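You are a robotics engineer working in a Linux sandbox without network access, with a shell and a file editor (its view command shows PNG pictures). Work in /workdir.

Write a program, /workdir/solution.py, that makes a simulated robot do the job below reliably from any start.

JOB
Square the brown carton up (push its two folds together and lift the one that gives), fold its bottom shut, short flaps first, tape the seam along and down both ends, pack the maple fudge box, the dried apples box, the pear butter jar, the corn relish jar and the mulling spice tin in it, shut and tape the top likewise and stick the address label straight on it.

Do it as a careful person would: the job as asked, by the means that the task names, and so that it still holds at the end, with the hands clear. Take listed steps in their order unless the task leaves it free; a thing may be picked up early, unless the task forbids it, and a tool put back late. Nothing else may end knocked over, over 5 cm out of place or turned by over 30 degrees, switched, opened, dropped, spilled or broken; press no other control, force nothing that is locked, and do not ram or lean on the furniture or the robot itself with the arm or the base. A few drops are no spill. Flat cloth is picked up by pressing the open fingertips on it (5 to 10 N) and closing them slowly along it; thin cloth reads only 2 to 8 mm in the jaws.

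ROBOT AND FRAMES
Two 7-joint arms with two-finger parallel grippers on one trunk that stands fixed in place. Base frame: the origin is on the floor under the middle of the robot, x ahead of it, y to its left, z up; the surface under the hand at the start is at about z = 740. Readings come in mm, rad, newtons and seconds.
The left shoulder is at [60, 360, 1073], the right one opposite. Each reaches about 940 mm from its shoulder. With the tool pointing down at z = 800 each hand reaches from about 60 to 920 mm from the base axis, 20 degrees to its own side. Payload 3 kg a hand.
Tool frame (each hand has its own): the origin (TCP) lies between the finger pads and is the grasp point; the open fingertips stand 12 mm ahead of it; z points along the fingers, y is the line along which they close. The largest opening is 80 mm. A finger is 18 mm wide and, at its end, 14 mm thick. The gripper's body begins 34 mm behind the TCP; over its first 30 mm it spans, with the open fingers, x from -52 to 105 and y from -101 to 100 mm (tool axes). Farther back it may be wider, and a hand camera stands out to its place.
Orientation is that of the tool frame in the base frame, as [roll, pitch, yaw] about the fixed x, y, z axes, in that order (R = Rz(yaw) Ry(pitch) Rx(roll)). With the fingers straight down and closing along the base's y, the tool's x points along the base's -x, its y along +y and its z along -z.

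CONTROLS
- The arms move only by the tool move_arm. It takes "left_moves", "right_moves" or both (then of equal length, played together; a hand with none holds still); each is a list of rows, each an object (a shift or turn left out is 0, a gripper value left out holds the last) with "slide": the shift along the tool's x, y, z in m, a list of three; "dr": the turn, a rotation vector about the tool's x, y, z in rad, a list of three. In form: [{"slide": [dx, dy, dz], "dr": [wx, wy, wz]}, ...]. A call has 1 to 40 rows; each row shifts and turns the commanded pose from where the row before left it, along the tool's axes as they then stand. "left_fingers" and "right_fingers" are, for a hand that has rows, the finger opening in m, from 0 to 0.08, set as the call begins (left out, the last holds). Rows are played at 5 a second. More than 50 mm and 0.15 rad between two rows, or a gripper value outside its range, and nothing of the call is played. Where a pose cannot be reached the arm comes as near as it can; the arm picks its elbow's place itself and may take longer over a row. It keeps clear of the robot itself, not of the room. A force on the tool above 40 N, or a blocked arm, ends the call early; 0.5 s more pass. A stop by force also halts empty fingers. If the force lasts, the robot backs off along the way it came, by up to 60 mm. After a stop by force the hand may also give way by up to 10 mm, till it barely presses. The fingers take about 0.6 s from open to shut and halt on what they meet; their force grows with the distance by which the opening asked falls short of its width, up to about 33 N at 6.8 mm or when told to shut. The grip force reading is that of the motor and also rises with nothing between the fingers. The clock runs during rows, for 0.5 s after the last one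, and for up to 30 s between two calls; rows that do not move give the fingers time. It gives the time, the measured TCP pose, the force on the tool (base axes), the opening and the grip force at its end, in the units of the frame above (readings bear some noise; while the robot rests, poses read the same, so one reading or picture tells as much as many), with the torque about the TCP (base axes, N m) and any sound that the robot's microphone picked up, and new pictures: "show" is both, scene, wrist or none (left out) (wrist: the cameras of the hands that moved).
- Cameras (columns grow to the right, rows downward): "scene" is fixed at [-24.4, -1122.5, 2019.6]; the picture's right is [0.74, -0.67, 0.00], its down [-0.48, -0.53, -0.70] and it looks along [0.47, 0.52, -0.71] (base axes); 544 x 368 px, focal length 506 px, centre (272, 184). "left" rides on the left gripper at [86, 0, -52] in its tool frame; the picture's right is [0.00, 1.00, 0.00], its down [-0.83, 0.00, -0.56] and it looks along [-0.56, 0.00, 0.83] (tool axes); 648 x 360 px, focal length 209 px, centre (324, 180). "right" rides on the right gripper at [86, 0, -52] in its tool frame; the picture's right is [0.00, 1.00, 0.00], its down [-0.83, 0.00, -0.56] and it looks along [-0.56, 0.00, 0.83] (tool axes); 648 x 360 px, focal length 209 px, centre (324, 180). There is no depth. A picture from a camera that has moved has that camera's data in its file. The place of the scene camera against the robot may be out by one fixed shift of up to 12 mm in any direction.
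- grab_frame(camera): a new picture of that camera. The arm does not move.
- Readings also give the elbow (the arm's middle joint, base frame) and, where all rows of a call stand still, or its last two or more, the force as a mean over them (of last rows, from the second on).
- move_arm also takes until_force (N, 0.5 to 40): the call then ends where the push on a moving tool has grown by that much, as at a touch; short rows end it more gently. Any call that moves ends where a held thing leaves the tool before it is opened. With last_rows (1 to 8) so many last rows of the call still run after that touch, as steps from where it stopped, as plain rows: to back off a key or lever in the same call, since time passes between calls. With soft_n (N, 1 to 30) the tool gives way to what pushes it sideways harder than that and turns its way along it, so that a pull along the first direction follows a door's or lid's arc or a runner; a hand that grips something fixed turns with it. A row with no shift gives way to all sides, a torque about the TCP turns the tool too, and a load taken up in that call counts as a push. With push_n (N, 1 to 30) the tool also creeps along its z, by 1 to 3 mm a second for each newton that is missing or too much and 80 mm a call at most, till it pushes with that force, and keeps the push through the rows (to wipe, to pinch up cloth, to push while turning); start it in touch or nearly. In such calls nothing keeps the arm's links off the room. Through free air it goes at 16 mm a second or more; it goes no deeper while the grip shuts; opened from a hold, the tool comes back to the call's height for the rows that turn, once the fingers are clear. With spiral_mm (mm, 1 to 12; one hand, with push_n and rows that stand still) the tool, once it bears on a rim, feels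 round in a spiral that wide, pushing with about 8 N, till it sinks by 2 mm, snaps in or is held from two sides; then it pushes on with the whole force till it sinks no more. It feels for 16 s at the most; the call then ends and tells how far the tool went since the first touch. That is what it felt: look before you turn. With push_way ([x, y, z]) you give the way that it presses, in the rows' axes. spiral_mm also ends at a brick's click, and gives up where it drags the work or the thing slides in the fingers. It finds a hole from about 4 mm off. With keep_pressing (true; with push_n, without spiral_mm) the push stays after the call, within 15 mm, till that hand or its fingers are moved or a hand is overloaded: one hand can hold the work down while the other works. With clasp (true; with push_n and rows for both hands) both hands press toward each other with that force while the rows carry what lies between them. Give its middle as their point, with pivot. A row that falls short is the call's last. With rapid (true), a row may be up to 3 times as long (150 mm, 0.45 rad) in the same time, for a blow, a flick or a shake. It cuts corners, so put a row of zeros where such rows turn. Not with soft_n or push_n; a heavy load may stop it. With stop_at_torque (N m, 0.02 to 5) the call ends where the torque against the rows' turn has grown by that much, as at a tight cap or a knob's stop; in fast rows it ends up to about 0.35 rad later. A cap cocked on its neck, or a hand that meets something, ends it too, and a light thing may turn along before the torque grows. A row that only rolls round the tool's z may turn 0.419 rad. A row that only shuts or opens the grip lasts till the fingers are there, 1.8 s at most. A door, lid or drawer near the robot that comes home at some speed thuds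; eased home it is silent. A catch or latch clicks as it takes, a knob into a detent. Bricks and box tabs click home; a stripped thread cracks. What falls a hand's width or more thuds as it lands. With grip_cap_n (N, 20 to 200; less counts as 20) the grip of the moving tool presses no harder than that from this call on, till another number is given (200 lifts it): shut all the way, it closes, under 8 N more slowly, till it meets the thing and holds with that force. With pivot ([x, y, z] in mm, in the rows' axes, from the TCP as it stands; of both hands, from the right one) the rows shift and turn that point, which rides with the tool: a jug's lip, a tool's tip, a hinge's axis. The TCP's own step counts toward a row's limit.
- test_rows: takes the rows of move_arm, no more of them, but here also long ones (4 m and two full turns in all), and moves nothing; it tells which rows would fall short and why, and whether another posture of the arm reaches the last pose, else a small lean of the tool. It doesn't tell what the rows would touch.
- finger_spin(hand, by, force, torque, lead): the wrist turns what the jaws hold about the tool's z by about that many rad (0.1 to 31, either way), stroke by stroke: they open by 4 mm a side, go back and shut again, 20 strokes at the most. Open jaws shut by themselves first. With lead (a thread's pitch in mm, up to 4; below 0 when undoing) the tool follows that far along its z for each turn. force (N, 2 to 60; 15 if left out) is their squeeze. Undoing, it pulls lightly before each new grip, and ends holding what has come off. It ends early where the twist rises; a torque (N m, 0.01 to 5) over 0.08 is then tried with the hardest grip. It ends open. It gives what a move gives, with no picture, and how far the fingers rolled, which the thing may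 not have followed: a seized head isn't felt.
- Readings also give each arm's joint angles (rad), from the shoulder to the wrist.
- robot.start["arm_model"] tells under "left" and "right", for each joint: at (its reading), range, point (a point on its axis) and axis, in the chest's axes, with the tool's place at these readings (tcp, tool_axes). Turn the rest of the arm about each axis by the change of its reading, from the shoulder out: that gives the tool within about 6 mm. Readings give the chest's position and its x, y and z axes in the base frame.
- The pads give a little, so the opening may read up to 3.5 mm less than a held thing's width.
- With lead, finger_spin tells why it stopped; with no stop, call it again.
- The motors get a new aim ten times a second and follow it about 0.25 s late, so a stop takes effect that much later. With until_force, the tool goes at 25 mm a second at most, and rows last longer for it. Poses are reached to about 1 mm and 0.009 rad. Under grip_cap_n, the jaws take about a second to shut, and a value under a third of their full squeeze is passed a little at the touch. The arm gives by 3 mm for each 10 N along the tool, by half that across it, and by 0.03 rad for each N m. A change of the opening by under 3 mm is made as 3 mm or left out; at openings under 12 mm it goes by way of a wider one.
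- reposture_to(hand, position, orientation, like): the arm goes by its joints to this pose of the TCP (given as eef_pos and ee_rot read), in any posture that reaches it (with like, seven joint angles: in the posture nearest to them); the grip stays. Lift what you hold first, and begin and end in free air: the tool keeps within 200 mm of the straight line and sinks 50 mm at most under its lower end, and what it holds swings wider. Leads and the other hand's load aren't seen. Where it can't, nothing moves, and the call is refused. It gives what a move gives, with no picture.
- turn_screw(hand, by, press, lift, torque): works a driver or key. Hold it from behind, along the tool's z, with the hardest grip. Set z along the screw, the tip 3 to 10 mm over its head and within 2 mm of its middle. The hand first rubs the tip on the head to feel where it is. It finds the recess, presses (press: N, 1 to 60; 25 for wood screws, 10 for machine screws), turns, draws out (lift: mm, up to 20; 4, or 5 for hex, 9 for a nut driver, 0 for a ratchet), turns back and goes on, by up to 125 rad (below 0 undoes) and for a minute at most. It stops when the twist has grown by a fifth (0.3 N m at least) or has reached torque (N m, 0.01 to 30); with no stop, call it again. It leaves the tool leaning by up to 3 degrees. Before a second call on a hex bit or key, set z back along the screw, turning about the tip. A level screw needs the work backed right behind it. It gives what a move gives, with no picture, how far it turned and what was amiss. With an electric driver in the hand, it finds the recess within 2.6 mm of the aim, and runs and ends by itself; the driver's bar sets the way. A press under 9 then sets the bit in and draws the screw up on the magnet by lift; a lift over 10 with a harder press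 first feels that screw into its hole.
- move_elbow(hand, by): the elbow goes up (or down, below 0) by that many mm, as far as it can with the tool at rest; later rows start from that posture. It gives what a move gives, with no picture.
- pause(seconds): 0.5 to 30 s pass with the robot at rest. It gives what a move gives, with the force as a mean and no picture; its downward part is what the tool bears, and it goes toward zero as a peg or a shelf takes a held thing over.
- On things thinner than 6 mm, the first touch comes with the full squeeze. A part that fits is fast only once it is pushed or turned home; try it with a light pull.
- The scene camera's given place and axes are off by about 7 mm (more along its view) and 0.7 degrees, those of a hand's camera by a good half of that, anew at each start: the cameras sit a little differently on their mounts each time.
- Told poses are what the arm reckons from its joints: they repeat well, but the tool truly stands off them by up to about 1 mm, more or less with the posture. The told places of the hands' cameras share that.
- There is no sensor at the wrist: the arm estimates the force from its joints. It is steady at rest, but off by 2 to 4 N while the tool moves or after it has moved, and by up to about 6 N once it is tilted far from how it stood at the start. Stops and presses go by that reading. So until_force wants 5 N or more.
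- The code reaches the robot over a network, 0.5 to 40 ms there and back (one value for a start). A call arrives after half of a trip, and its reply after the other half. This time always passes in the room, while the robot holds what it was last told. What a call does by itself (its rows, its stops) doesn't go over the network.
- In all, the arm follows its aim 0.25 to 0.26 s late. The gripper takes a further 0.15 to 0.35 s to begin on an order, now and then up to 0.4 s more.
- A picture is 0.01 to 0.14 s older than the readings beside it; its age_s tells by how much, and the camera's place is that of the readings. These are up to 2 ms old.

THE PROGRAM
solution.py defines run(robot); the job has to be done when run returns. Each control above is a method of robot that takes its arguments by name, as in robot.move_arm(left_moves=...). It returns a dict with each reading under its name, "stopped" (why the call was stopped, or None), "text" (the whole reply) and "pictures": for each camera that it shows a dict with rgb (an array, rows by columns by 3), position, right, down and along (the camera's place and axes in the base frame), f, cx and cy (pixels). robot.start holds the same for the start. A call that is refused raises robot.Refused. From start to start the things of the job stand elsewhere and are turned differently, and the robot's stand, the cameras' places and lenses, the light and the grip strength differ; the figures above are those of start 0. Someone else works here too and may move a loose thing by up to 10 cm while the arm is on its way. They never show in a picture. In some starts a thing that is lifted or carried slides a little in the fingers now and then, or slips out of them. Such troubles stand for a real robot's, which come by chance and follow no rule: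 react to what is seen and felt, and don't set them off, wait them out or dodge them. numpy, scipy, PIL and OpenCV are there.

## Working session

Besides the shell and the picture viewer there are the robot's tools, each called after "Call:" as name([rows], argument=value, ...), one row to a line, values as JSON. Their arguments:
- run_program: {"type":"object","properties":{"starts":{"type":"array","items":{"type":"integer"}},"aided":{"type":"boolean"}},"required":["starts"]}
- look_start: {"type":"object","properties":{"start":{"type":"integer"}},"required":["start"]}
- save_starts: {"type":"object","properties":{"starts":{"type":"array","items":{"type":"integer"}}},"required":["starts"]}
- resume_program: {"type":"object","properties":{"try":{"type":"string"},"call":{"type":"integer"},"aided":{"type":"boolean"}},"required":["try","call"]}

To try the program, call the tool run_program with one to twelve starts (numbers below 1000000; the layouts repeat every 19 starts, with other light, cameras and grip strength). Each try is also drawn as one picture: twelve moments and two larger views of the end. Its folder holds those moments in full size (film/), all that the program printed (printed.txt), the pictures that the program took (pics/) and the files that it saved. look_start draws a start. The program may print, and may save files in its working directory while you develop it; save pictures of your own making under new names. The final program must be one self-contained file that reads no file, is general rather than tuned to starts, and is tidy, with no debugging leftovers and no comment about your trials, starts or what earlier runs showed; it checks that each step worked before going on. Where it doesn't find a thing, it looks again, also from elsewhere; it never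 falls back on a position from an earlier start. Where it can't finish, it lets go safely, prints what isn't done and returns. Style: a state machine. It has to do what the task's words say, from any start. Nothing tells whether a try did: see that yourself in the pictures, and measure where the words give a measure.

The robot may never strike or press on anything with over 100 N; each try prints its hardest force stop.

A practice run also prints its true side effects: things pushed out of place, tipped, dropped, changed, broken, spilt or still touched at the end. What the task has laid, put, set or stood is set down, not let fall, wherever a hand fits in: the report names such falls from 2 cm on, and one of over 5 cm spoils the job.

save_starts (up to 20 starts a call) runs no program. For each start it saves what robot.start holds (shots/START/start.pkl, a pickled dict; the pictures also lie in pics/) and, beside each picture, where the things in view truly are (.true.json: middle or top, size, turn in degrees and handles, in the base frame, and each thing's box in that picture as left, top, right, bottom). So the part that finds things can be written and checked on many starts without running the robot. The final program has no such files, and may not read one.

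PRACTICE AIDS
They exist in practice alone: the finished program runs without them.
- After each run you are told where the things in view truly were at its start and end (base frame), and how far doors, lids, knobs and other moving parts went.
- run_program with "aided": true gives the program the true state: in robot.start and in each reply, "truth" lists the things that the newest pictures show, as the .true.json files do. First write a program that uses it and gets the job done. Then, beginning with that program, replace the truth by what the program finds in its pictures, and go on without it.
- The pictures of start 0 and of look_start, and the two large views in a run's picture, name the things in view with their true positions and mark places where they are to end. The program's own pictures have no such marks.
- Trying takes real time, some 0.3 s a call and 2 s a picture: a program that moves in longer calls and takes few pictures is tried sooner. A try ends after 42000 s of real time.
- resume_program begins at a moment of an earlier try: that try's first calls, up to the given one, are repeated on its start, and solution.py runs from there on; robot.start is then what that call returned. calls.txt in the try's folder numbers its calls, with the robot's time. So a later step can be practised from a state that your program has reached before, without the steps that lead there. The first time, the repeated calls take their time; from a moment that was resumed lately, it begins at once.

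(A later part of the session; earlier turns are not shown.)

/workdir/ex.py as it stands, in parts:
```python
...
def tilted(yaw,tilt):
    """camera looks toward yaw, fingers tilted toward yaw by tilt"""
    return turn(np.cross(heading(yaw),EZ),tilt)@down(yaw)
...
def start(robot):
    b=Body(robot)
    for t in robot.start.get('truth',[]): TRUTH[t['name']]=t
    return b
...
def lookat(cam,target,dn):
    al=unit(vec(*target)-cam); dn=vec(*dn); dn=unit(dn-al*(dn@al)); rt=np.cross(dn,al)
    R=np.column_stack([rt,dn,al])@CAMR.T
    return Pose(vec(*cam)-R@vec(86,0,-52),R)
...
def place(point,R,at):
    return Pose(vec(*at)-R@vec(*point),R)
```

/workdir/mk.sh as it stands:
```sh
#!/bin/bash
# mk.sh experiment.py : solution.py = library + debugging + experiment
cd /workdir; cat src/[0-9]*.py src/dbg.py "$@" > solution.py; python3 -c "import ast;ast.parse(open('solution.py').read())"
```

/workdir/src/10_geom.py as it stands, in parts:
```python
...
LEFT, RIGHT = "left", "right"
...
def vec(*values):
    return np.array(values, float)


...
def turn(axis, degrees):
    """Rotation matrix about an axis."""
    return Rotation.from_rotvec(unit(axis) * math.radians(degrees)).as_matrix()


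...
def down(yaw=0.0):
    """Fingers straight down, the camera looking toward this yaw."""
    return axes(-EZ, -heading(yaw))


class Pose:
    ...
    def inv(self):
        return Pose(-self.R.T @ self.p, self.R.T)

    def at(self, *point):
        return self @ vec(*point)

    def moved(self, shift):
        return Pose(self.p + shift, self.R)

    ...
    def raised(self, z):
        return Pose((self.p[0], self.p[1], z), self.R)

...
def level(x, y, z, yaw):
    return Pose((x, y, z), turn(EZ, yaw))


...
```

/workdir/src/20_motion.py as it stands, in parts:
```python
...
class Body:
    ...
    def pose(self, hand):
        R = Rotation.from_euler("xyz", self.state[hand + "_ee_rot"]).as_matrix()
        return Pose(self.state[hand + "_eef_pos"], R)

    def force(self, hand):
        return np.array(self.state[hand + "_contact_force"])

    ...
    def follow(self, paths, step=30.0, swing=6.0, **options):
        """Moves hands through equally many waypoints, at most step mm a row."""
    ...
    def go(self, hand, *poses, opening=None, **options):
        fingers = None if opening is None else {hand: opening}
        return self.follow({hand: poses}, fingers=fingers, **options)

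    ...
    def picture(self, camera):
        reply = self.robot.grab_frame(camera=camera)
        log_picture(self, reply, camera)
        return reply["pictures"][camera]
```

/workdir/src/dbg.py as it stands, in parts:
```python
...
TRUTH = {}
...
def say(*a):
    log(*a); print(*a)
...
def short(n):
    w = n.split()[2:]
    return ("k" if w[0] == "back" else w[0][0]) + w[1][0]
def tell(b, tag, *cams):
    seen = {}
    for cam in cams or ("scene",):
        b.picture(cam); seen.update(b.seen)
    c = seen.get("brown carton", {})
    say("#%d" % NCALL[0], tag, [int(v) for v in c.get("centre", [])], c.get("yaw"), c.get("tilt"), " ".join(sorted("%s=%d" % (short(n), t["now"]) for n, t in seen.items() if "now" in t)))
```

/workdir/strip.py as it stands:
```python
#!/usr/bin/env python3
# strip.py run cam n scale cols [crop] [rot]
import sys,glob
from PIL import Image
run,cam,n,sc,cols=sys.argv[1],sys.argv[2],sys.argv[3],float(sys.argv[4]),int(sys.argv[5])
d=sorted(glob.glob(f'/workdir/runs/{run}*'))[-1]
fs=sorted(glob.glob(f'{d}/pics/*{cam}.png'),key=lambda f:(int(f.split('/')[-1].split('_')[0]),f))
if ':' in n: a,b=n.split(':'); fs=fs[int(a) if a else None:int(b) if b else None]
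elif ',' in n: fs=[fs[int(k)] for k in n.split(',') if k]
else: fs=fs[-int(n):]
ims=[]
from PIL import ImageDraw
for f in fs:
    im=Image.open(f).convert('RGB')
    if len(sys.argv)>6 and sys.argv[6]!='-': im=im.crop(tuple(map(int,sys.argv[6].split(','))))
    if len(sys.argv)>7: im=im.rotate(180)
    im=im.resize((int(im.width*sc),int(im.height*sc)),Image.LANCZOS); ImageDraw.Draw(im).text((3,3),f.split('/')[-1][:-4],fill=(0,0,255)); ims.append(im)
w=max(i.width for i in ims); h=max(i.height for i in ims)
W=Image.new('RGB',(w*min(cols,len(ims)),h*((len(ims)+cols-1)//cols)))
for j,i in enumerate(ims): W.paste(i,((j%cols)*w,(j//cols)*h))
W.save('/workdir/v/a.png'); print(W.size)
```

Call:
resume_program(try="013_start9", call=19, aided=true)

```text
start 9: the program ran to its end; ended at 62 s after 17 calls; force stops 0; side effects: parcel is still touched; parcel right is still touched; parcel left is still touched; picture: runs/018_start9/film.png
truly, at the start (base frame, mm): brown carton middle [727.0, -182.0, 742.0], turned -106.0 degrees; maple fudge box middle [707.0, 4.0, 758.0], turned 53.0 degrees; brown carton inside top [680.0, -169.0, 818.0], turned -106.0 degrees; dried apples box middle [704.0, 121.0, 762.0], turned 91.0 degrees; pear butter jar middle [726.0, 271.0, 763.0], turned 123.0 degrees; corn relish jar middle [620.0, 98.0, 763.0], turned -109.0 degrees; mulling spice tin middle [610.0, 195.0, 760.0], turned 166.0 degrees; address label middle [881.0, 99.0, 815.0], turned -112.0 degrees; brown carton back bottom flap middle [596.0, -301.0, 751.0], turned to 0.0 degrees (shut 90.0, open 0.0); brown carton back wall middle [687.0, -327.0, 751.0], turned to 178.0 degrees (shut 90.0, open 0.0); brown carton front bottom flap middle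 [637.0, -157.0, 742.0], turned to 0.0 degrees (shut 90.0, open 0.0); brown carton back top flap middle [777.0, -352.0, 751.0], turned to 0.0 degrees (shut 90.0, open 0.0); brown carton left bottom flap middle [649.0, -129.0, 748.0], turned to 0.0 degrees (shut 90.0, open 0.0); brown carton left wall middle [735.0, -153.0, 748.0], turned to 2.0 degrees (shut 90.0, open 0.0); label feeder middle [905.0, 89.0, 777.0], turned -112.0 degrees; brown carton front top flap middle [818.0, -208.0, 742.0], turned to 0.0 degrees (shut 90.0, open 0.0)
truly, at the end (base frame, mm): brown carton middle [643.0, -108.0, 742.0], turned -90.0 degrees; dried apples box middle [790.0, 370.0, 762.0], turned 180.0 degrees; corn relish jar middle [601.0, 371.0, 763.0], turned -89.0 degrees; address label middle [881.0, 99.0, 815.0], turned -112.0 degrees; brown carton back wall middle [643.0, -258.0, 751.0], turned to 178.0 degrees (shut 90.0, open 0.0); brown carton left wall middle [642.0, -78.0, 749.0], turned to 2.0 degrees (shut 90.0, open 0.0); brown carton back top flap middle [737.0, -257.0, 752.0], turned to 0.0 degrees (shut 90.0, open 0.0); brown carton back bottom flap middle [550.0, -258.0, 751.0], turned to 0.0 degrees (shut 90.0, open 0.0); brown carton left top flap middle [732.0, -77.0, 749.0], turned to 0.0 degrees (shut 90.0, open 0.0); brown carton left bottom flap middle [553.0, -78.0, 749.0], turned to 0.0 degrees (shut 90.0, open 0.0); brown carton front top flap middle [736.0, -107.0, 743.0], turned to 0.0 degrees (shut 90.0, open 0.0); brown carton front bottom flap middle [549.0, -108.0, 742.0], turned to 0.0 degrees (shut 90.0, open 0.0); label feeder middle [905.0, 89.0, 777.0], turned -112.0 degrees; red tape gun middle [765.0, -576.0, 769.0], turned 21.0 degrees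; leaflet middle [1085.0, -356.0, 873.0], turned -98.0 degrees
truly, parts that move: brown carton back bottom flap turns from 90 (shut) to 0 (open) degrees: 0 at the start, 0 to 0 on the way, 0 at the end; brown carton back wall turns from 90 (shut) to 0 (open) degrees: 178 at the start, 178 to 178 on the way, 178 at the end; brown carton front bottom flap turns from 90 (shut) to 0 (open) degrees: 0 at the start, 0 to 0 on the way, 0 at the end; brown carton back top flap turns from 90 (shut) to 0 (open) degrees: 0 at the start, 0 to 0 on the way, 0 at the end; brown carton left bottom flap turns from 90 (shut) to 0 (open) degrees: 0 at the start, 0 to 0 on the way, 0 at the end; brown carton left wall turns from 90 (shut) to 0 (open) degrees: 2 at the start, 2 to 2 on the way, 2 at the end; brown carton front top flap turns from 90 (shut) to 0 (open) degrees: 0 at the start, 0 to 0 on the way, 0 at the end; brown carton left top flap turns from 90 (shut) to 0 (open) degrees: 0 at the start, 0 to 0 on the way, 0 at the end
252 [-110.1    2.5  740.6] [251.5   0.3 743.3] [2.5 1.1 5.3] [-0.7 -2.2 -0.5]
#4  [] None None fb=0 kb=0 kt=0 kw=178 lb=0 lt=0 lw=2
248 [-110.2    2.3  740.6] [249.2   0.4 743.3] [1.4 2.  6.1] [-0.4 -5.1  0. ]
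#6  [] None None fb=0 kb=0 kt=0 kw=178 lb=0 lt=0 lw=2
245 [-111.9    3.3  740.3] [247.2   0.2 743.4] [1.1 5.1 6.2] [-0.6 -8.7 -0.5]
#8  [] None None fb=0 kb=0 kt=0 kw=178 lb=0 lt=0 lw=2
242 [-113.4    3.7  740.6] [245.7  -0.1 743.4] [0.5 7.8 6.9] [ -0.4 -11.1  -0.5]
#10  [] None None fb=0 kb=0 kt=0 kw=178 lb=0 lt=0 lw=2
239 [-115.     4.3  740.4] [243.8   0.7 744. ] [ 0.1 11.7  8. ] [ -0.9 -14.1  -0.6]
#12  [] None None fb=0 kb=0 kt=0 kw=178 lb=0 lt=0 lw=2
236 [-116.2    4.7  740.5] [242.8   0.3 744.1] [ 0.9 14.3  7.5] [ -0.6 -16.5  -0.3]
#14  [] None None fb=0 kb=0 kt=0 kw=178 lb=0 lt=0 lw=2
233 [-117.9    5.1  740.3] [240.8   0.9 744. ] [ 0.5 18.   8.8] [ -1.3 -19.3   0. ]
#16  [] None None fb=0 kb=0 kt=0 kw=178 lb=0 lt=0 lw=2
```

```bash
cd /workdir; tail -3 runs/018_start9/calls.txt; cat > e1.py <<'EOF'
def run(robot):
    b=start(robot); c=level(644,-121,0,-90); y=c.yaw; ax=c.R[:,1]
    L=lambda x,z,t=0: place((-9,0,12),tilted(y,t),c.at(x,0,z))
    R=lambda x,z,t=8: place((0,-40,12),turn(ax,t)@down(y+90),c.at(x,0,z))
    b.aim={LEFT:L(-110,737),RIGHT:R(233,743)}
    for x,z in ((233,747),(233,752),(232,760),(230,770),(226,770),(222,770),(218,770)):
        b.go(RIGHT,R(x,z),step=2)
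        say(x,c.inv()@b.pose(LEFT).at(-9,0,12),c.inv()@b.pose(RIGHT).at(0,-40,12),b.force(LEFT),b.force(RIGHT))
        tell(b,'',LEFT)
    b.picture(RIGHT)
EOF
./mk.sh ex.py e1.py
```

```text
34 62.2 s move_arm
35 62.3 s grab_frame
36 62.3 s grab_frame
```

Call:
resume_program(try="018_start9", call=35, aided=true)

```text
start 9: the program ran to its end; ended at 71 s after 15 calls; force stops 0; side effects: parcel is still touched; parcel right is still touched; parcel left is still touched; picture: runs/019_start9/film.png
truly, at the start (base frame, mm): brown carton middle [727.0, -182.0, 742.0], turned -106.0 degrees; maple fudge box middle [707.0, 4.0, 758.0], turned 53.0 degrees; brown carton inside top [680.0, -169.0, 818.0], turned -106.0 degrees; dried apples box middle [704.0, 121.0, 762.0], turned 91.0 degrees; pear butter jar middle [726.0, 271.0, 763.0], turned 123.0 degrees; corn relish jar middle [620.0, 98.0, 763.0], turned -109.0 degrees; mulling spice tin middle [610.0, 195.0, 760.0], turned 166.0 degrees; address label middle [881.0, 99.0, 815.0], turned -112.0 degrees; brown carton back bottom flap middle [596.0, -301.0, 751.0], turned to 0.0 degrees (shut 90.0, open 0.0); brown carton back wall middle [687.0, -327.0, 751.0], turned to 178.0 degrees (shut 90.0, open 0.0); brown carton front bottom flap middle [637.0, -157.0, 742.0], turned to 0.0 degrees (shut 90.0, open 0.0); brown carton back top flap middle [777.0, -352.0, 751.0], turned to 0.0 degrees (shut 90.0, open 0.0); brown carton left bottom flap middle [649.0, -129.0, 748.0], turned to 0.0 degrees (shut 90.0, open 0.0); brown carton left wall middle [735.0, -153.0, 748.0], turned to 2.0 degrees (shut 90.0, open 0.0); label feeder middle [905.0, 89.0, 777.0], turned -112.0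 degrees; brown carton front top flap middle [818.0, -208.0, 742.0], turned to 0.0 degrees (shut 90.0, open 0.0)
truly, at the end (base frame, mm): brown carton middle [643.0, -101.0, 751.0], turned -90.0 degrees; dried apples box middle [790.0, 370.0, 762.0], turned 180.0 degrees; address label middle [881.0, 99.0, 815.0], turned -112.0 degrees; brown carton back wall middle [644.0, -250.0, 772.0], turned to 178.0 degrees (shut 90.0, open 0.0); brown carton left wall middle [643.0, -70.0, 755.0], turned to 2.0 degrees (shut 90.0, open 0.0); brown carton back top flap middle [737.0, -249.0, 772.0], turned to 0.0 degrees (shut 90.0, open 0.0); brown carton left top flap middle [733.0, -70.0, 755.0], turned to 0.0 degrees (shut 90.0, open 0.0); brown carton back bottom flap middle [550.0, -250.0, 772.0], turned to 0.0 degrees (shut 90.0, open 0.0); brown carton left bottom flap middle [553.0, -71.0, 755.0], turned to 0.0 degrees (shut 90.0, open 0.0); brown carton front top flap middle [737.0, -101.0, 751.0], turned to 0.0 degrees (shut 90.0, open 0.0); brown carton front bottom flap middle [549.0, -101.0, 751.0], turned to 0.0 degrees (shut 90.0, open 0.0); label feeder middle [905.0, 89.0, 777.0], turned -112.0 degrees; red tape gun middle [765.0, -576.0, 769.0], turned 21.0 degrees; leaflet middle [1085.0, -356.0, 873.0], turned -98.0 degrees
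truly, parts that move: brown carton back bottom flap turns from 90 (shut) to 0 (open) degrees: 0 at the start, 0 to 0 on the way, 0 at the end; brown carton back wall turns from 90 (shut) to 0 (open) degrees: 178 at the start, 178 to 178 on the way, 178 at the end; brown carton front bottom flap turns from 90 (shut) to 0 (open) degrees: 0 at the start, 0 to 0 on the way, 0 at the end; brown carton back top flap turns from 90 (shut) to 0 (open) degrees: 0 at the start, 0 to 0 on the way, 0 at the end; brown carton left bottom flap turns from 90 (shut) to 0 (open) degrees: 0 at the start, 0 to 0 on the way, 0 at the end; brown carton left wall turns from 90 (shut) to 0 (open) degrees: 2 at the start, 2 to 2 on the way, 2 at the end; brown carton front top flap turns from 90 (shut) to 0 (open) degrees: 0 at the start, 0 to 0 on the way, 0 at the end; brown carton left top flap turns from 90 (shut) to 0 (open) degrees: 0 at the start, 0 to 0 on the way, 0 at the end
233 [-117.9    4.8  740.4] [240.9  -0.7 748.2] [ 0.4 18.   9.1] [ -1.3 -19.3  -1.3]
#2  [642, -108, 744] -90.0 1 fb=0 ft=0 kb=0 kt=0 kw=178 lb=0 lt=0 lw=2
233 [-117.7    4.9  740.4] [240.7   0.2 752.3] [ 0.7 18.   8.3] [ -2.2 -18.7  -1.7]
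#4  [642, -108, 745] -90.0 1 fb=0 ft=0 kb=0 kt=0 kw=178 lb=0 lt=0 lw=2
232 [-118.1    5.   740.4] [239.9   0.3 761.7] [ 0.6 18.9  8.3] [ -1.6 -19.9  -0.4]
#6  [642, -108, 748] -90.0 3 fb=0 ft=0 kb=0 kt=0 kw=178 lb=0 lt=0 lw=2
230 [-118.7    5.2  740.5] [238.7   0.1 771.5] [ 0.4 19.9  8.8] [ -0.3 -20.7   0.2]
#8  [642, -107, 751] -90.0 4 fb=0 ft=0 kb=0 kt=0 kw=178 lb=0 lt=0 lw=2
226 [-120.3    5.8  740.4] [237.1   0.3 772.3] [ 0.2 23.5  8.9] [ -0.6 -25.1   0.7]
#10  [642, -105, 751] -90.0 4 fb=0 ft=0 kb=0 kt=0 kw=178 lb=0 lt=0 lw=2
222 [-122.1    6.4  740.5] [235.1   0.9 772.8] [ 0.  26.9  8.4] [ -0.3 -28.    2.3]
#12  [643, -103, 751] -90.0 5 fb=0 ft=0 kb=0 kt=0 kw=178 lb=0 lt=0 lw=2
218 [-124.4    6.8  740.5] [232.9   1.1 773.3] [ 1.2 30.3  9.6] [  0.1 -32.1   3.1]
#14  [643, -101, 751] -90.0 5 fb=0 ft=0 kb=0 kt=0 kw=178 lb=0 lt=0 lw=2
```

```bash
cd /workdir; cat > e1.py <<'EOF'
def run(robot):
    b=start(robot); c=level(644,-121,0,-90)
    b.go(RIGHT,b.aim[RIGHT].raised(900))
    b.go(RIGHT,lookat((480,-382,790),(590,-378,770),(0,0,1)),opening=0)
    b.go(RIGHT,lookat((495,-382,750),(590,-378,770),(0,0,1)),step=10); b.picture(RIGHT)
    b.go(RIGHT,lookat((490,-200,748),(590,-200,770),(0,0,1)),step=20); b.picture(RIGHT)
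    b.go(RIGHT,lookat((495,-12,748),(590,-16,770),(0,0,1)),step=20); b.picture(RIGHT)
    b.go(RIGHT,lookat((480,-12,800),(590,-16,770),(0,0,1)),step=20)
    b.go(RIGHT,lookat((570,5,785),(600,-16,760),(0,0,1)),step=20); b.picture(RIGHT)
    b.picture('scene')
    for n,t in TRUTH.items():
        if 'pivot' in t: say(short(n),c.inv()@vec(*t['pivot']),c.inv()@vec(*t['centre']))
EOF
./mk.sh ex.py e1.py
```

```text
(no output)
```

Call:
resume_program(try="013_start9", call=19, aided=true)

```text
start 9: the program ran to its end; ended at 63 s after 12 calls; force stops 0; side effects: none; picture: runs/020_start9/film.png
truly, at the start (base frame, mm): brown carton middle [727.0, -182.0, 742.0], turned -106.0 degrees; maple fudge box middle [707.0, 4.0, 758.0], turned 53.0 degrees; brown carton inside top [680.0, -169.0, 818.0], turned -106.0 degrees; dried apples box middle [704.0, 121.0, 762.0], turned 91.0 degrees; pear butter jar middle [726.0, 271.0, 763.0], turned 123.0 degrees; corn relish jar middle [620.0, 98.0, 763.0], turned -109.0 degrees; mulling spice tin middle [610.0, 195.0, 760.0], turned 166.0 degrees; address label middle [881.0, 99.0, 815.0], turned -112.0 degrees; brown carton back bottom flap middle [596.0, -301.0, 751.0], turned to 0.0 degrees (shut 90.0, open 0.0); brown carton back wall middle [687.0, -327.0, 751.0], turned to 178.0 degrees (shut 90.0, open 0.0); brown carton front bottom flap middle [637.0, -157.0, 742.0], turned to 0.0 degrees (shut 90.0, open 0.0); brown carton back top flap middle [777.0, -352.0, 751.0], turned to 0.0 degrees (shut 90.0, open 0.0); brown carton left bottom flap middle [649.0, -129.0, 748.0], turned to 0.0 degrees (shut 90.0, open 0.0); brown carton left wall middle [735.0, -153.0, 748.0], turned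 to 2.0 degrees (shut 90.0, open 0.0); label feeder middle [905.0, 89.0, 777.0], turned -112.0 degrees; brown carton front top flap middle [818.0, -208.0, 742.0], turned to 0.0 degrees (shut 90.0, open 0.0)
truly, at the end (base frame, mm): brown carton middle [644.0, -121.0, 742.0], turned -90.0 degrees; maple fudge box middle [690.0, 370.0, 758.0], turned 0.0 degrees; brown carton inside top [594.0, -121.0, 818.0], turned -90.0 degrees; dried apples box middle [790.0, 370.0, 762.0], turned 180.0 degrees; pear butter jar middle [726.0, 271.0, 763.0], turned 123.0 degrees; address label middle [881.0, 99.0, 815.0], turned -112.0 degrees; brown carton left wall middle [644.0, -91.0, 748.0], turned to 2.0 degrees (shut 90.0, open 0.0); brown carton left bottom flap middle [554.0, -90.0, 748.0], turned to 0.0 degrees (shut 90.0, open 0.0); brown carton front bottom flap middle [550.0, -120.0, 742.0], turned to 0.0 degrees (shut 90.0, open 0.0); brown carton left top flap middle [734.0, -91.0, 748.0], turned to 0.0 degrees (shut 90.0, open 0.0); brown carton back wall middle [644.0, -271.0, 751.0], turned to 178.0 degrees (shut 90.0, open 0.0); brown carton back bottom flap middle [550.0, -270.0, 751.0], turned to 0.0 degrees (shut 90.0, open 0.0); brown carton back top flap middle [737.0, -271.0, 751.0], turned to 0.0 degrees (shut 90.0, open 0.0); label feeder middle [905.0, 89.0, 777.0], turned -112.0 degrees
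truly, parts that move: brown carton back bottom flap turns from 90 (shut) to 0 (open) degrees: 0 at the start, 0 to 0 on the way, 0 at the end; brown carton back wall turns from 90 (shut) to 0 (open) degrees: 178 at the start, 178 to 178 on the way, 178 at the end; brown carton front bottom flap turns from 90 (shut) to 0 (open) degrees: 0 at the start, 0 to 0 on the way, 0 at the end; brown carton back top flap turns from 90 (shut) to 0 (open) degrees: 0 at the start, 0 to 0 on the way, 0 at the end; brown carton left bottom flap turns from 90 (shut) to 0 (open) degrees: 0 at the start, 0 to 0 on the way, 0 at the end; brown carton left wall turns from 90 (shut) to 0 (open) degrees: 2 at the start, 2 to 2 on the way, 2 at the end; brown carton front top flap turns from 90 (shut) to 0 (open) degrees: 0 at the start, 0 to 0 on the way, 0 at the end; brown carton left top flap turns from 90 (shut) to 0 (open) degrees: 0 at the start, 0 to 0 on the way, 0 at the end
  #3 t=56 R[ 577 -378  813] e[1.7 0.1 3.5]/13.1 F[-0.7 -2.  -1.3] w0.0 right hand out of reach, approached as far as the arm can: row 3 (row 3: joint 5 at its end (1 is at the shoulder); short by 1.0 mm and 0.105 rad)
  #5 t=57 R[ 578 -377  813] e[   7.2 -176.9    4.9]/13.8 F[ 0.8 -2.  -1.6] w0.0 right hand out of reach, approached as far as the arm can: row 1 (row 1: joint 5 at its end (1 is at the shoulder); short by 19.0 mm and 0.035 rad)
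  #7 t=58 R[ 577 -375  814] e[   2.6 -359.8    4.9]/15.0 F[ 1.1 -2.2 -1.7] w0.0 right hand out of reach, approached as far as the arm can: row 1 (row 1: joint 5 at its end (1 is at the shoulder); short by 17.0 mm and 0.017 rad)
  #10 t=63 R[612 -35 792] e[-38.8  17.2  23.8]/19.9 F[-1.6 -2.  -1. ] w0.0 right hand out of reach, approached as far as the arm can: row 4 (row 4: joint 5, 6 at its end (1 is at the shoulder); short by 7.0 mm and 0.052 rad)
kw [255.  -1. 749.] [150.  -0. 751.]
kb [149. -56. 751.] [149. -94. 751.]
kt [150.  55. 751.] [150.  93. 751.]
lw [ 45.   0. 749.] [-30.   0. 748.]
fb [ -0. -56. 742.] [ -1. -94. 742.]
ft [  0.  56. 742.] [  0.  94. 742.]
lb [-31. -52. 748.] [-31. -90. 748.]
lt [-30.  52. 748.] [-30.  90. 748.]
rb [180. -52. 744.] [179. -91. 744.]
rw [105.   0. 743.] [180.  -1. 744.]
```

```bash
cd /workdir; python3 strip.py 020 right 4 1 2 - r
```

```text
(1296, 720)
```

View /workdir/v/a.png

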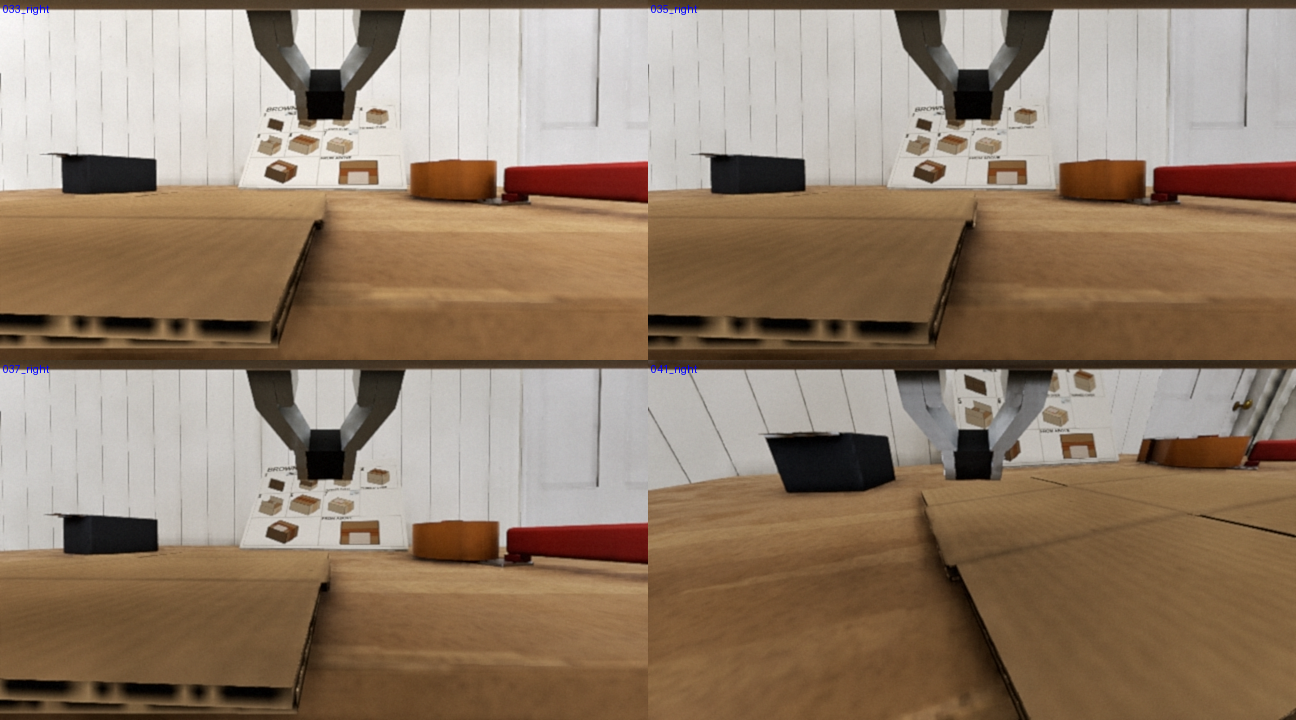

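```bash
cd /workdir; cat > e1.py <<'EOF'
def run(robot):
    b=start(robot); c=level(644,-121,0,-90); y=c.yaw; ax=c.R[:,1]
    L=lambda x,z,t=-1: place((-9,0,12),tilted(y,t),c.at(x,0,z))
    R=lambda x,z,t=2: place((-9,0,12),tilted(y+180,t),c.at(x,0,z))
    b.follow({LEFT:[L(-120,770)],RIGHT:[R(270,770)]},fingers={LEFT:60,RIGHT:60})
    b.follow({LEFT:[L(-112,744),L(-108,738)],RIGHT:[R(270,742),R(260,742)]},step=5)
    for x in (248,242,236,230,224,218):
        b.go(RIGHT,R(x,742),step=2)
        say(x,c.inv()@b.pose(LEFT).at(-9,0,12),c.inv()@b.pose(RIGHT).at(-9,0,12),b.force(LEFT),b.force(RIGHT))
        tell(b,'',LEFT)
        if TRUTH['brown carton left wall']['now']>5: break
    b.picture(RIGHT)
EOF
./mk.sh ex.py e1.py
```

```text
(no output)
```

Call:
resume_program(try="013_start9", call=19, aided=true)

```text
start 9: the program ran to its end; ended at 63 s after 15 calls; force stops 0; side effects: parcel is still touched; parcel right is still touched; parcel back is still touched; parcel left is still touched; picture: runs/021_start9/film.png
truly, at the start (base frame, mm): brown carton middle [727.0, -182.0, 742.0], turned -106.0 degrees; maple fudge box middle [707.0, 4.0, 758.0], turned 53.0 degrees; brown carton inside top [680.0, -169.0, 818.0], turned -106.0 degrees; dried apples box middle [704.0, 121.0, 762.0], turned 91.0 degrees; pear butter jar middle [726.0, 271.0, 763.0], turned 123.0 degrees; corn relish jar middle [620.0, 98.0, 763.0], turned -109.0 degrees; mulling spice tin middle [610.0, 195.0, 760.0], turned 166.0 degrees; address label middle [881.0, 99.0, 815.0], turned -112.0 degrees; brown carton back bottom flap middle [596.0, -301.0, 751.0], turned to 0.0 degrees (shut 90.0, open 0.0); brown carton back wall middle [687.0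, -327.0, 751.0], turned to 178.0 degrees (shut 90.0, open 0.0); brown carton front bottom flap middle [637.0, -157.0, 742.0], turned to 0.0 degrees (shut 90.0, open 0.0); brown carton back top flap middle [777.0, -352.0, 751.0], turned to 0.0 degrees (shut 90.0, open 0.0); brown carton left bottom flap middle [649.0, -129.0, 748.0], turned to 0.0 degrees (shut 90.0, open 0.0); brown carton left wall middle [735.0, -153.0, 748.0], turned to 2.0 degrees (shut 90.0, open 0.0); label feeder middle [905.0, 89.0, 777.0], turned -112.0 degrees; brown carton front top flap middle [818.0, -208.0, 742.0], turned to 0.0 degrees (shut 90.0, open 0.0)
truly, at the end (base frame, mm): brown carton middle [644.0, -103.0, 742.0], turned -90.0 degrees; maple fudge box middle [690.0, 370.0, 758.0], turned 0.0 degrees; dried apples box middle [790.0, 370.0, 762.0], turned 180.0 degrees; corn relish jar middle [601.0, 371.0, 763.0], turned -89.0 degrees; address label middle [881.0, 99.0, 815.0], turned -112.0 degrees; brown carton left wall middle [644.0, -72.0, 748.0], turned to 2.0 degrees (shut 90.0, open 0.0); brown carton right wall middle [644.0, -283.0, 744.0], turned to 2.0 degrees (shut 90.0, open 0.0); brown carton back wall middle [644.0, -252.0, 751.0], turned to 178.0 degrees (shut 90.0, open 0.0); brown carton left top flap middle [734.0, -73.0, 748.0], turned to 0.0 degrees (shut 90.0, open 0.0); brown carton right top flap middle [734.0, -283.0, 744.0], turned to -0.0 degrees (shut 90.0, open 0.0); brown carton right bottom flap middle [554.0, -282.0, 744.0], turned to -0.0 degrees (shut 90.0, open 0.0); brown carton left bottom flap middle [554.0, -72.0, 748.0], turned to 0.0 degrees (shut 90.0, open 0.0); brown carton front top flap middle [738.0, -103.0, 742.0], turned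 to 0.0 degrees (shut 90.0, open 0.0); brown carton back top flap middle [738.0, -253.0, 751.0], turned to 0.0 degrees (shut 90.0, open 0.0); brown carton back bottom flap middle [550.0, -252.0, 751.0], turned to 0.0 degrees (shut 90.0, open 0.0); brown carton front bottom flap middle [550.0, -102.0, 742.0], turned to 0.0 degrees (shut 90.0, open 0.0)
truly, parts that move: brown carton back bottom flap turns from 90 (shut) to 0 (open) degrees: 0 at the start, 0 to 0 on the way, 0 at the end; brown carton back wall turns from 90 (shut) to 0 (open) degrees: 178 at the start, 178 to 178 on the way, 178 at the end; brown carton front bottom flap turns from 90 (shut) to 0 (open) degrees: 0 at the start, 0 to 0 on the way, 0 at the end; brown carton back top flap turns from 90 (shut) to 0 (open) degrees: 0 at the start, 0 to 0 on the way, 0 at the end; brown carton left bottom flap turns from 90 (shut) to 0 (open) degrees: 0 at the start, 0 to 0 on the way, 0 at the end; brown carton left wall turns from 90 (shut) to 0 (open) degrees: 2 at the start, 2 to 2 on the way, 2 at the end; brown carton front top flap turns from 90 (shut) to 0 (open) degrees: 0 at the start, 0 to 0 on the way, 0 at the end; brown carton left top flap turns from 90 (shut) to 0 (open) degrees: 0 at the start, 0 to 0 on the way, 0 at the end
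248 [-108.6    2.4  740.3] [250.8  -0.2 742.4] [0.3 4.5 4.7] [-0.5 -7.5 -0.1]
#4  [643, -117, 742] -90.0 0 fb=0 ft=0 kb=0 kt=0 kw=178 lb=0 lt=0 lw=2
242 [-111.2    3.1  740.3] [248.1   0.3 742.2] [1.2 7.4 5.6] [ -1.1 -12.6   1.3]
#6  [643, -115, 742] -90.0 0 fb=0 ft=0 kb=0 kt=0 kw=178 lb=0 lt=0 lw=2
236 [-114.3    4.3  740.4] [244.5   0.4 742.2] [ 0.2 15.6  6.8] [ -1.  -19.9   1. ]
#8  [644, -111, 742] -90.0 0 fb=0 ft=0 kb=0 kt=0 kw=178 lb=0 lt=0 lw=2
230 [-117.2    5.1  740.3] [241.7   0.7 742.3] [ 0.1 20.7  8.5] [ -1.4 -25.1   1.1]
#10  [644, -108, 742] -90.0 0 fb=0 ft=0 kb=0 kt=0 kw=178 lb=0 lt=0 lw=2
224 [-120.1    5.9  740.3] [238.8   0.5 742.2] [ 1.9 26.4  9.2] [ -0.7 -30.8   0.7]
#12  [644, -106, 742] -90.0 0 fb=0 ft=0 kb=0 kt=0 kw=178 lb=0 lt=0 lw=2
218 [-123.     6.5  740.5] [235.9   0.6 742.4] [ 2.1 31.4 11.4] [ -0.7 -36.3   0.6]
#14  [644, -103, 742] -90.0 0 fb=0 ft=0 kb=0 kt=0 kw=178 lb=0 lt=0 lw=2
```

```bash
cd /workdir; tail -6 runs/021_start9/calls.txt; cat > e1.py <<'EOF'
def run(robot):
    b=start(robot); c=level(644,-121,0,-90); y=c.yaw; ax=c.R[:,1]
    L=lambda x,z,t=-1: place((-9,0,12),tilted(y,t),c.at(x,0,z))
    R=lambda x,z,t=2: place((-9,0,12),tilted(y+180,t),c.at(x,0,z))
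    b.aim={LEFT:L(-108,738),RIGHT:R(224,742)}
    for z,t in ((746,2),(750,3),(755,4),(760,6),(770,10),(780,15)):
        b.follow({LEFT:[L(-108,738,-t)],RIGHT:[R(224,z,t)]},step=2,swing=1)
        say(z,c.inv()@b.pose(LEFT).at(-9,0,12),c.inv()@b.pose(RIGHT).at(-9,0,12),b.force(LEFT),b.force(RIGHT))
        tell(b,'',LEFT)
    b.picture(RIGHT)
EOF
./mk.sh ex.py e1.py
```

```text
29 60.3 s grab_frame
30 61.5 s move_arm
31 61.5 s grab_frame
32 62.6 s move_arm
33 62.7 s grab_frame
34 62.7 s grab_frame
```

Call:
resume_program(try="021_start9", call=31, aided=true)

```text
start 9: the program ran to its end; ended at 69 s after 13 calls; force stops 0; side effects: parcel right is still touched; parcel left is still touched; picture: runs/022_start9/film.png
truly, at the start (base frame, mm): brown carton middle [727.0, -182.0, 742.0], turned -106.0 degrees; maple fudge box middle [707.0, 4.0, 758.0], turned 53.0 degrees; brown carton inside top [680.0, -169.0, 818.0], turned -106.0 degrees; dried apples box middle [704.0, 121.0, 762.0], turned 91.0 degrees; pear butter jar middle [726.0, 271.0, 763.0], turned 123.0 degrees; corn relish jar middle [620.0, 98.0, 763.0], turned -109.0 degrees; mulling spice tin middle [610.0, 195.0, 760.0], turned 166.0 degrees; address label middle [881.0, 99.0, 815.0], turned -112.0 degrees; brown carton back bottom flap middle [596.0, -301.0, 751.0], turned to 0.0 degrees (shut 90.0, open 0.0); brown carton back wall middle [687.0, -327.0, 751.0], turned to 178.0 degrees (shut 90.0, open 0.0); brown carton front bottom flap middle [637.0, -157.0, 742.0], turned to 0.0 degrees (shut 90.0, open 0.0); brown carton back top flap middle [777.0, -352.0, 751.0], turned to 0.0 degrees (shut 90.0, open 0.0); brown carton left bottom flap middle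 [649.0, -129.0, 748.0], turned to 0.0 degrees (shut 90.0, open 0.0); brown carton left wall middle [735.0, -153.0, 748.0], turned to 2.0 degrees (shut 90.0, open 0.0); label feeder middle [905.0, 89.0, 777.0], turned -112.0 degrees; brown carton front top flap middle [818.0, -208.0, 742.0], turned to 0.0 degrees (shut 90.0, open 0.0)
truly, at the end (base frame, mm): brown carton middle [644.0, -107.0, 753.0], turned -90.0 degrees; maple fudge box middle [690.0, 370.0, 758.0], turned 0.0 degrees; dried apples box middle [790.0, 370.0, 762.0], turned 180.0 degrees; pear butter jar middle [726.0, 271.0, 763.0], turned 123.0 degrees; corn relish jar middle [601.0, 371.0, 763.0], turned -89.0 degrees; mulling spice tin middle [610.0, 195.0, 760.0], turned 166.0 degrees; address label middle [881.0, 99.0, 815.0], turned -112.0 degrees; brown carton left wall middle [644.0, -76.0, 756.0], turned to 2.1 degrees (shut 90.0, open 0.0); brown carton right wall middle [644.0, -286.0, 776.0], turned to 2.1 degrees (shut 90.0, open 0.0); brown carton back wall middle [644.0, -255.0, 779.0], turned to 178.0 degrees (shut 90.0, open 0.0); brown carton left top flap middle [734.0, -76.0, 756.0], turned to 0.0 degrees (shut 90.0, open 0.0); brown carton right top flap middle [734.0, -285.0, 776.0], turned to -0.0 degrees (shut 90.0, open 0.0); brown carton left bottom flap middle [555.0, -76.0, 756.0], turned to 0.0 degrees (shut 90.0, open 0.0); brown carton right bottom flap middle [554.0, -285.0, 776.0], turned to -0.0 degrees (shut 90.0, open 0.0); brown carton front top flap middle [738.0, -107.0, 753.0], turned to 0.0 degrees (shut 90.0, open 0.0); brown carton back top flap middle [738.0, -255.0, 779.0], turned to 0.0 degrees (shut 90.0, open 0.0)
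truly, parts that move: brown carton back bottom flap turns from 90 (shut) to 0 (open) degrees: 0 at the start, 0 to 0 on the way, 0 at the end; brown carton back wall turns from 90 (shut) to 0 (open) degrees: 178 at the start, 178 to 178 on the way, 178 at the end; brown carton front bottom flap turns from 90 (shut) to 0 (open) degrees: 0 at the start, 0 to 0 on the way, 0 at the end; brown carton back top flap turns from 90 (shut) to 0 (open) degrees: 0 at the start, 0 to 0 on the way, 0 at the end; brown carton left bottom flap turns from 90 (shut) to 0 (open) degrees: 0 at the start, 0 to 0 on the way, 0 at the end; brown carton left wall turns from 90 (shut) to 0 (open) degrees: 2 at the start, 2 to 2.1 on the way, 2.1 at the end; brown carton front top flap turns from 90 (shut) to 0 (open) degrees: 0 at the start, 0 to 0 on the way, 0 at the end; brown carton left top flap turns from 90 (shut) to 0 (open) degrees: 0 at the start, 0 to 0 on the way, 0 at the end
746 [-120.6    5.7  740.4] [238.4   0.6 745.2] [ 2.1 26.8 10.5] [ -0.4 -28.   -1.4]
#2  [644, -105, 743] -90.0 0 fb=0 ft=0 kb=0 kt=0 kw=178 lb=0 lt=0 lw=2
750 [-120.8    7.   740.5] [237.9   0.4 749.9] [ 1.4 27.8 12.2] [ -2.7 -28.6  -1.7]
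#4  [644, -105, 744] -90.0 1 fb=0 ft=0 kb=0 kt=0 kw=178 lb=0 lt=0 lw=2
755 [-120.7    6.4  740.4] [237.9   0.3 755.1] [ 1.  29.2  9.9] [ -2.2 -28.2  -2.1]
#6  [644, -105, 745] -90.0 2 fb=0 ft=0 kb=0 kt=0 kw=178 lb=0 lt=0 lw=2
760 [-120.7    6.5  740.5] [237.7   1.  761. ] [ 1.2 27.7  9.9] [ -1.4 -27.8  -0.6]
#8  [644, -105, 747] -90.0 3 fb=0 ft=0 kb=0 kt=0 kw=178 lb=0 lt=0 lw=2
770 [-120.4    6.7  740.2] [237.6   1.2 771.8] [ 1.  27.7 10.3] [ -0.4 -26.3   0. ]
#10  [644, -106, 750] -90.0 5 fb=0 ft=0 kb=0 kt=0 kw=178 lb=0 lt=0 lw=2
780 [-120.1    5.8  740.4] [237.    0.7 782.2] [-1.2 26.  11.8] [ -0.6 -24.7   0.6]
#12  [644, -107, 753] -90.0 6 fb=0 ft=0 kb=0 kt=0 kw=178 lb=0 lt=0 lw=2
```

```bash
cd /workdir; sed -i 's/for z,t in (.*):$/for z,t in ((742,0),(746,0),(750,1),(755,2),(760,3),(765,4),(770,6),(780,9)):/; s/L(-108,738,-t)\],RIGHT:\[R(224,z,t)/L(-108,738+t*.3,t)],RIGHT:[R(224,z,-t)/' e1.py; ./mk.sh ex.py e1.py
```

```text
(no output)
```

Call:
resume_program(try="021_start9", call=31, aided=true)

```text
start 9: the program ran to its end; ended at 71 s after 17 calls; force stops 0; side effects: parcel is still touched; parcel right is still touched; parcel back is still touched; parcel left is still touched; picture: runs/023_start9/film.png
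truly, at the start (base frame, mm): brown carton middle [727.0, -182.0, 742.0], turned -106.0 degrees; maple fudge box middle [707.0, 4.0, 758.0], turned 53.0 degrees; brown carton inside top [680.0, -169.0, 818.0], turned -106.0 degrees; dried apples box middle [704.0, 121.0, 762.0], turned 91.0 degrees; pear butter jar middle [726.0, 271.0, 763.0], turned 123.0 degrees; corn relish jar middle [620.0, 98.0, 763.0], turned -109.0 degrees; mulling spice tin middle [610.0, 195.0, 760.0], turned 166.0 degrees; address label middle [881.0, 99.0, 815.0], turned -112.0 degrees; brown carton back bottom flap middle [596.0, -301.0, 751.0], turned to 0.0 degrees (shut 90.0, open 0.0); brown carton back wall middle [687.0, -327.0, 751.0], turned to 178.0 degrees (shut 90.0, open 0.0); brown carton front bottom flap middle [637.0, -157.0, 742.0], turned to 0.0 degrees (shut 90.0, open 0.0); brown carton back top flap middle [777.0, -352.0, 751.0], turned to 0.0 degrees (shut 90.0, open 0.0); brown carton left bottom flap middle [649.0, -129.0, 748.0], turned to 0.0 degrees (shut 90.0, open 0.0); brown carton left wall middle [735.0, -153.0, 748.0], turned to 2.0 degrees (shut 90.0, open 0.0); label feeder middle [905.0, 89.0, 777.0], turned -112.0 degrees; brown carton front top flap middle [818.0, -208.0, 742.0], turned to 0.0 degrees (shut 90.0, open 0.0)
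truly, at the end (base frame, mm): brown carton middle [644.0, -106.0, 743.0], turned -90.0 degrees; corn relish jar middle [601.0, 371.0, 763.0], turned -89.0 degrees; address label middle [881.0, 99.0, 815.0], turned -112.0 degrees; brown carton left wall middle [644.0, -72.0, 769.0], turned to 17.7 degrees (shut 90.0, open 0.0); brown carton right wall middle [644.0, -283.0, 764.0], turned to 17.7 degrees (shut 90.0, open 0.0); brown carton back wall middle [644.0, -249.0, 791.0], turned to 162.3 degrees (shut 90.0, open 0.0); brown carton left top flap middle [734.0, -72.0, 769.0], turned to 0.0 degrees (shut 90.0, open 0.0); brown carton right top flap middle [734.0, -283.0, 764.0], turned to -0.0 degrees (shut 90.0, open 0.0); brown carton right bottom flap middle [554.0, -283.0, 764.0], turned to -0.0 degrees (shut 90.0, open 0.0); brown carton left bottom flap middle [554.0, -72.0, 769.0], turned to 0.0 degrees (shut 90.0, open 0.0); brown carton front top flap middle [738.0, -106.0, 743.0], turned to 0.1 degrees (shut 90.0, open 0.0); brown carton back top flap middle [738.0, -249.0, 791.0], turned to 0.0 degrees (shut 90.0, open 0.0); brown carton back bottom flap middle [550.0, -249.0, 791.0], turned to 0.0 degrees (shut 90.0, open 0.0); brown carton front bottom flap middle [550.0, -106.0, 743.0], turned to 0.2 degrees (shut 90.0, open 0.0); red tape gun middle [765.0, -576.0, 769.0], turned 21.0 degrees; label feeder middle [905.0, 89.0, 777.0], turned -112.0 degrees
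truly, parts that move: brown carton back bottom flap turns from 90 (shut) to 0 (open) degrees: 0 at the start, 0 to 0 on the way, 0 at the end; brown carton back wall turns from 90 (shut) to 0 (open) degrees: 178 at the start, 162.3 to 178 on the way, 162.3 at the end; brown carton front bottom flap turns from 90 (shut) to 0 (open) degrees: 0 at the start, 0 to 0.2 on the way, 0.2 at the end; brown carton back top flap turns from 90 (shut) to 0 (open) degrees: 0 at the start, 0 to 0 on the way, 0 at the end; brown carton left bottom flap turns from 90 (shut) to 0 (open) degrees: 0 at the start, 0 to 0 on the way, 0 at the end; brown carton left wall turns from 90 (shut) to 0 (open) degrees: 2 at the start, 2 to 17.7 on the way, 17.7 at the end; brown carton front top flap turns from 90 (shut) to 0 (open) degrees: 0 at the start, 0 to 0.1 on the way, 0.1 at the end; brown carton right wall turns from 90 (shut) to 0 (open) degrees: 2 at the start, 2 to 17.7 on the way, 17.7 at the end
742 [-120.7    6.1  740.4] [238.4   0.2 742.1] [ 2.3 28.2 10.8] [ -0.4 -28.7   1.5]
#2  [644, -105, 742] -90.0 0 fb=0 ft=0 kb=0 kt=0 kw=178 lb=0 lt=0 lw=2 rb=0 rt=0 rw=2
746 [-120.5    6.1  740.4] [238.6   0.  745.3] [ 2.4 27.6 10.8] [ -1.4 -27.4  -1.4]
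#4  [644, -105, 742] -90.0 0 fb=0 ft=0 kb=0 kt=0 kw=176 lb=0 lt=0 lw=3 rb=0 rt=0 rw=3
750 [-120.9    6.2  740.4] [238.    0.5 750.3] [ 1.8 27.5 10.3] [ -1.3 -29.   -1.7]
#6  [644, -105, 742] -90.0 0 fb=0 ft=0 kb=0 kt=0 kw=174 lb=0 lt=0 lw=5 rb=0 rt=0 rw=5
755 [-120.8    5.8  740.6] [237.8  -0.1 755.4] [ 1.9 26.9 11. ] [ -0.8 -27.9   0. ]
#8  [644, -105, 742] -90.0 0 fb=0 ft=0 kb=0 kt=0 kw=173 lb=0 lt=0 lw=7 rb=0 rt=0 rw=7
760 [-120.4    5.8  740.9] [237.4   0.2 760.9] [ 0.3 26.1 11. ] [ -1.  -26.7   0.8]
#10  [644, -105, 742] -90.0 0 fb=0 ft=0 kb=0 kt=0 kw=170 lb=0 lt=0 lw=9 rb=0 rt=0 rw=9
765 [-120.1    6.2  741.3] [237.    0.4 765.7] [ 0.9 25.  11. ] [ -1.3 -27.    1.5]
#12  [644, -106, 742] -90.0 0 fb=0 ft=0 kb=0 kt=0 kw=169 lb=0 lt=0 lw=11 rb=0 rt=0 rw=11
770 [-120.     6.2  742. ] [236.    0.3 770.9] [ 1.2 25.7 10.1] [ -0.5 -24.7   2.5]
#14  [644, -106, 742] -90.0 0 fb=0 ft=0 kb=0 kt=0 kw=166 lb=0 lt=0 lw=13 rb=0 rt=0 rw=13
780 [-119.7    6.2  743. ] [234.1   0.9 781.3] [ 3.4 22.9  8.7] [  0.1 -21.6   3.7]
#16  [644, -106, 743] -90.0 0 fb=0 ft=0 kb=0 kt=0 kw=162 lb=0 lt=0 lw=17 rb=0 rt=0 rw=17
```

```bash
cd /workdir; tail -2 runs/023_start9/calls.txt; cat > e1.py <<'EOF'
def run(robot):
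    b=start(robot); c=level(644,-121,0,-90); y=c.yaw; ax=c.R[:,1]
    L=lambda x,z,t=-1: place((-9,0,12),tilted(y,t),c.at(x,0,z))
    R=lambda x,z,t=2: place((-9,0,12),tilted(y+180,t),c.at(x,0,z))
    b.aim={LEFT:L(-108,738+2.7,9),RIGHT:R(224,780,-9)}
    def arc(a): 
        r=math.radians(a); return 105-5+150*math.cos(r)+3.5*math.sin(r), 743+150*math.sin(r)-8
    last=18
    for a in (30,45,60,75):
        As=np.linspace(last,a,5)[1:]; last=a
        b.follow({LEFT:[L(-110,741+9*min(28,k*.5)/28,min(28,k*.5)) for k in As],RIGHT:[R(*arc(k),0) for k in As]},step=12,swing=4)
        say(a,c.inv()@b.pose(LEFT).at(-9,0,12),c.inv()@b.pose(RIGHT).at(-9,0,12),b.force(LEFT),b.force(RIGHT))
        tell(b,'',RIGHT)
    b.picture('scene')
    b.go(RIGHT,b.aim[RIGHT].moved(vec(0,-20,30)),step=5); tell(b,'released','scene')
    b.go(RIGHT,b.aim[RIGHT].moved(vec(0,-60,60)),step=20); tell(b,'released','scene')
    robot.pause(seconds=10); tell(b,'later','scene')
EOF
./mk.sh ex.py e1.py
```

```text
47 71.3 s grab_frame
48 71.4 s grab_frame
```

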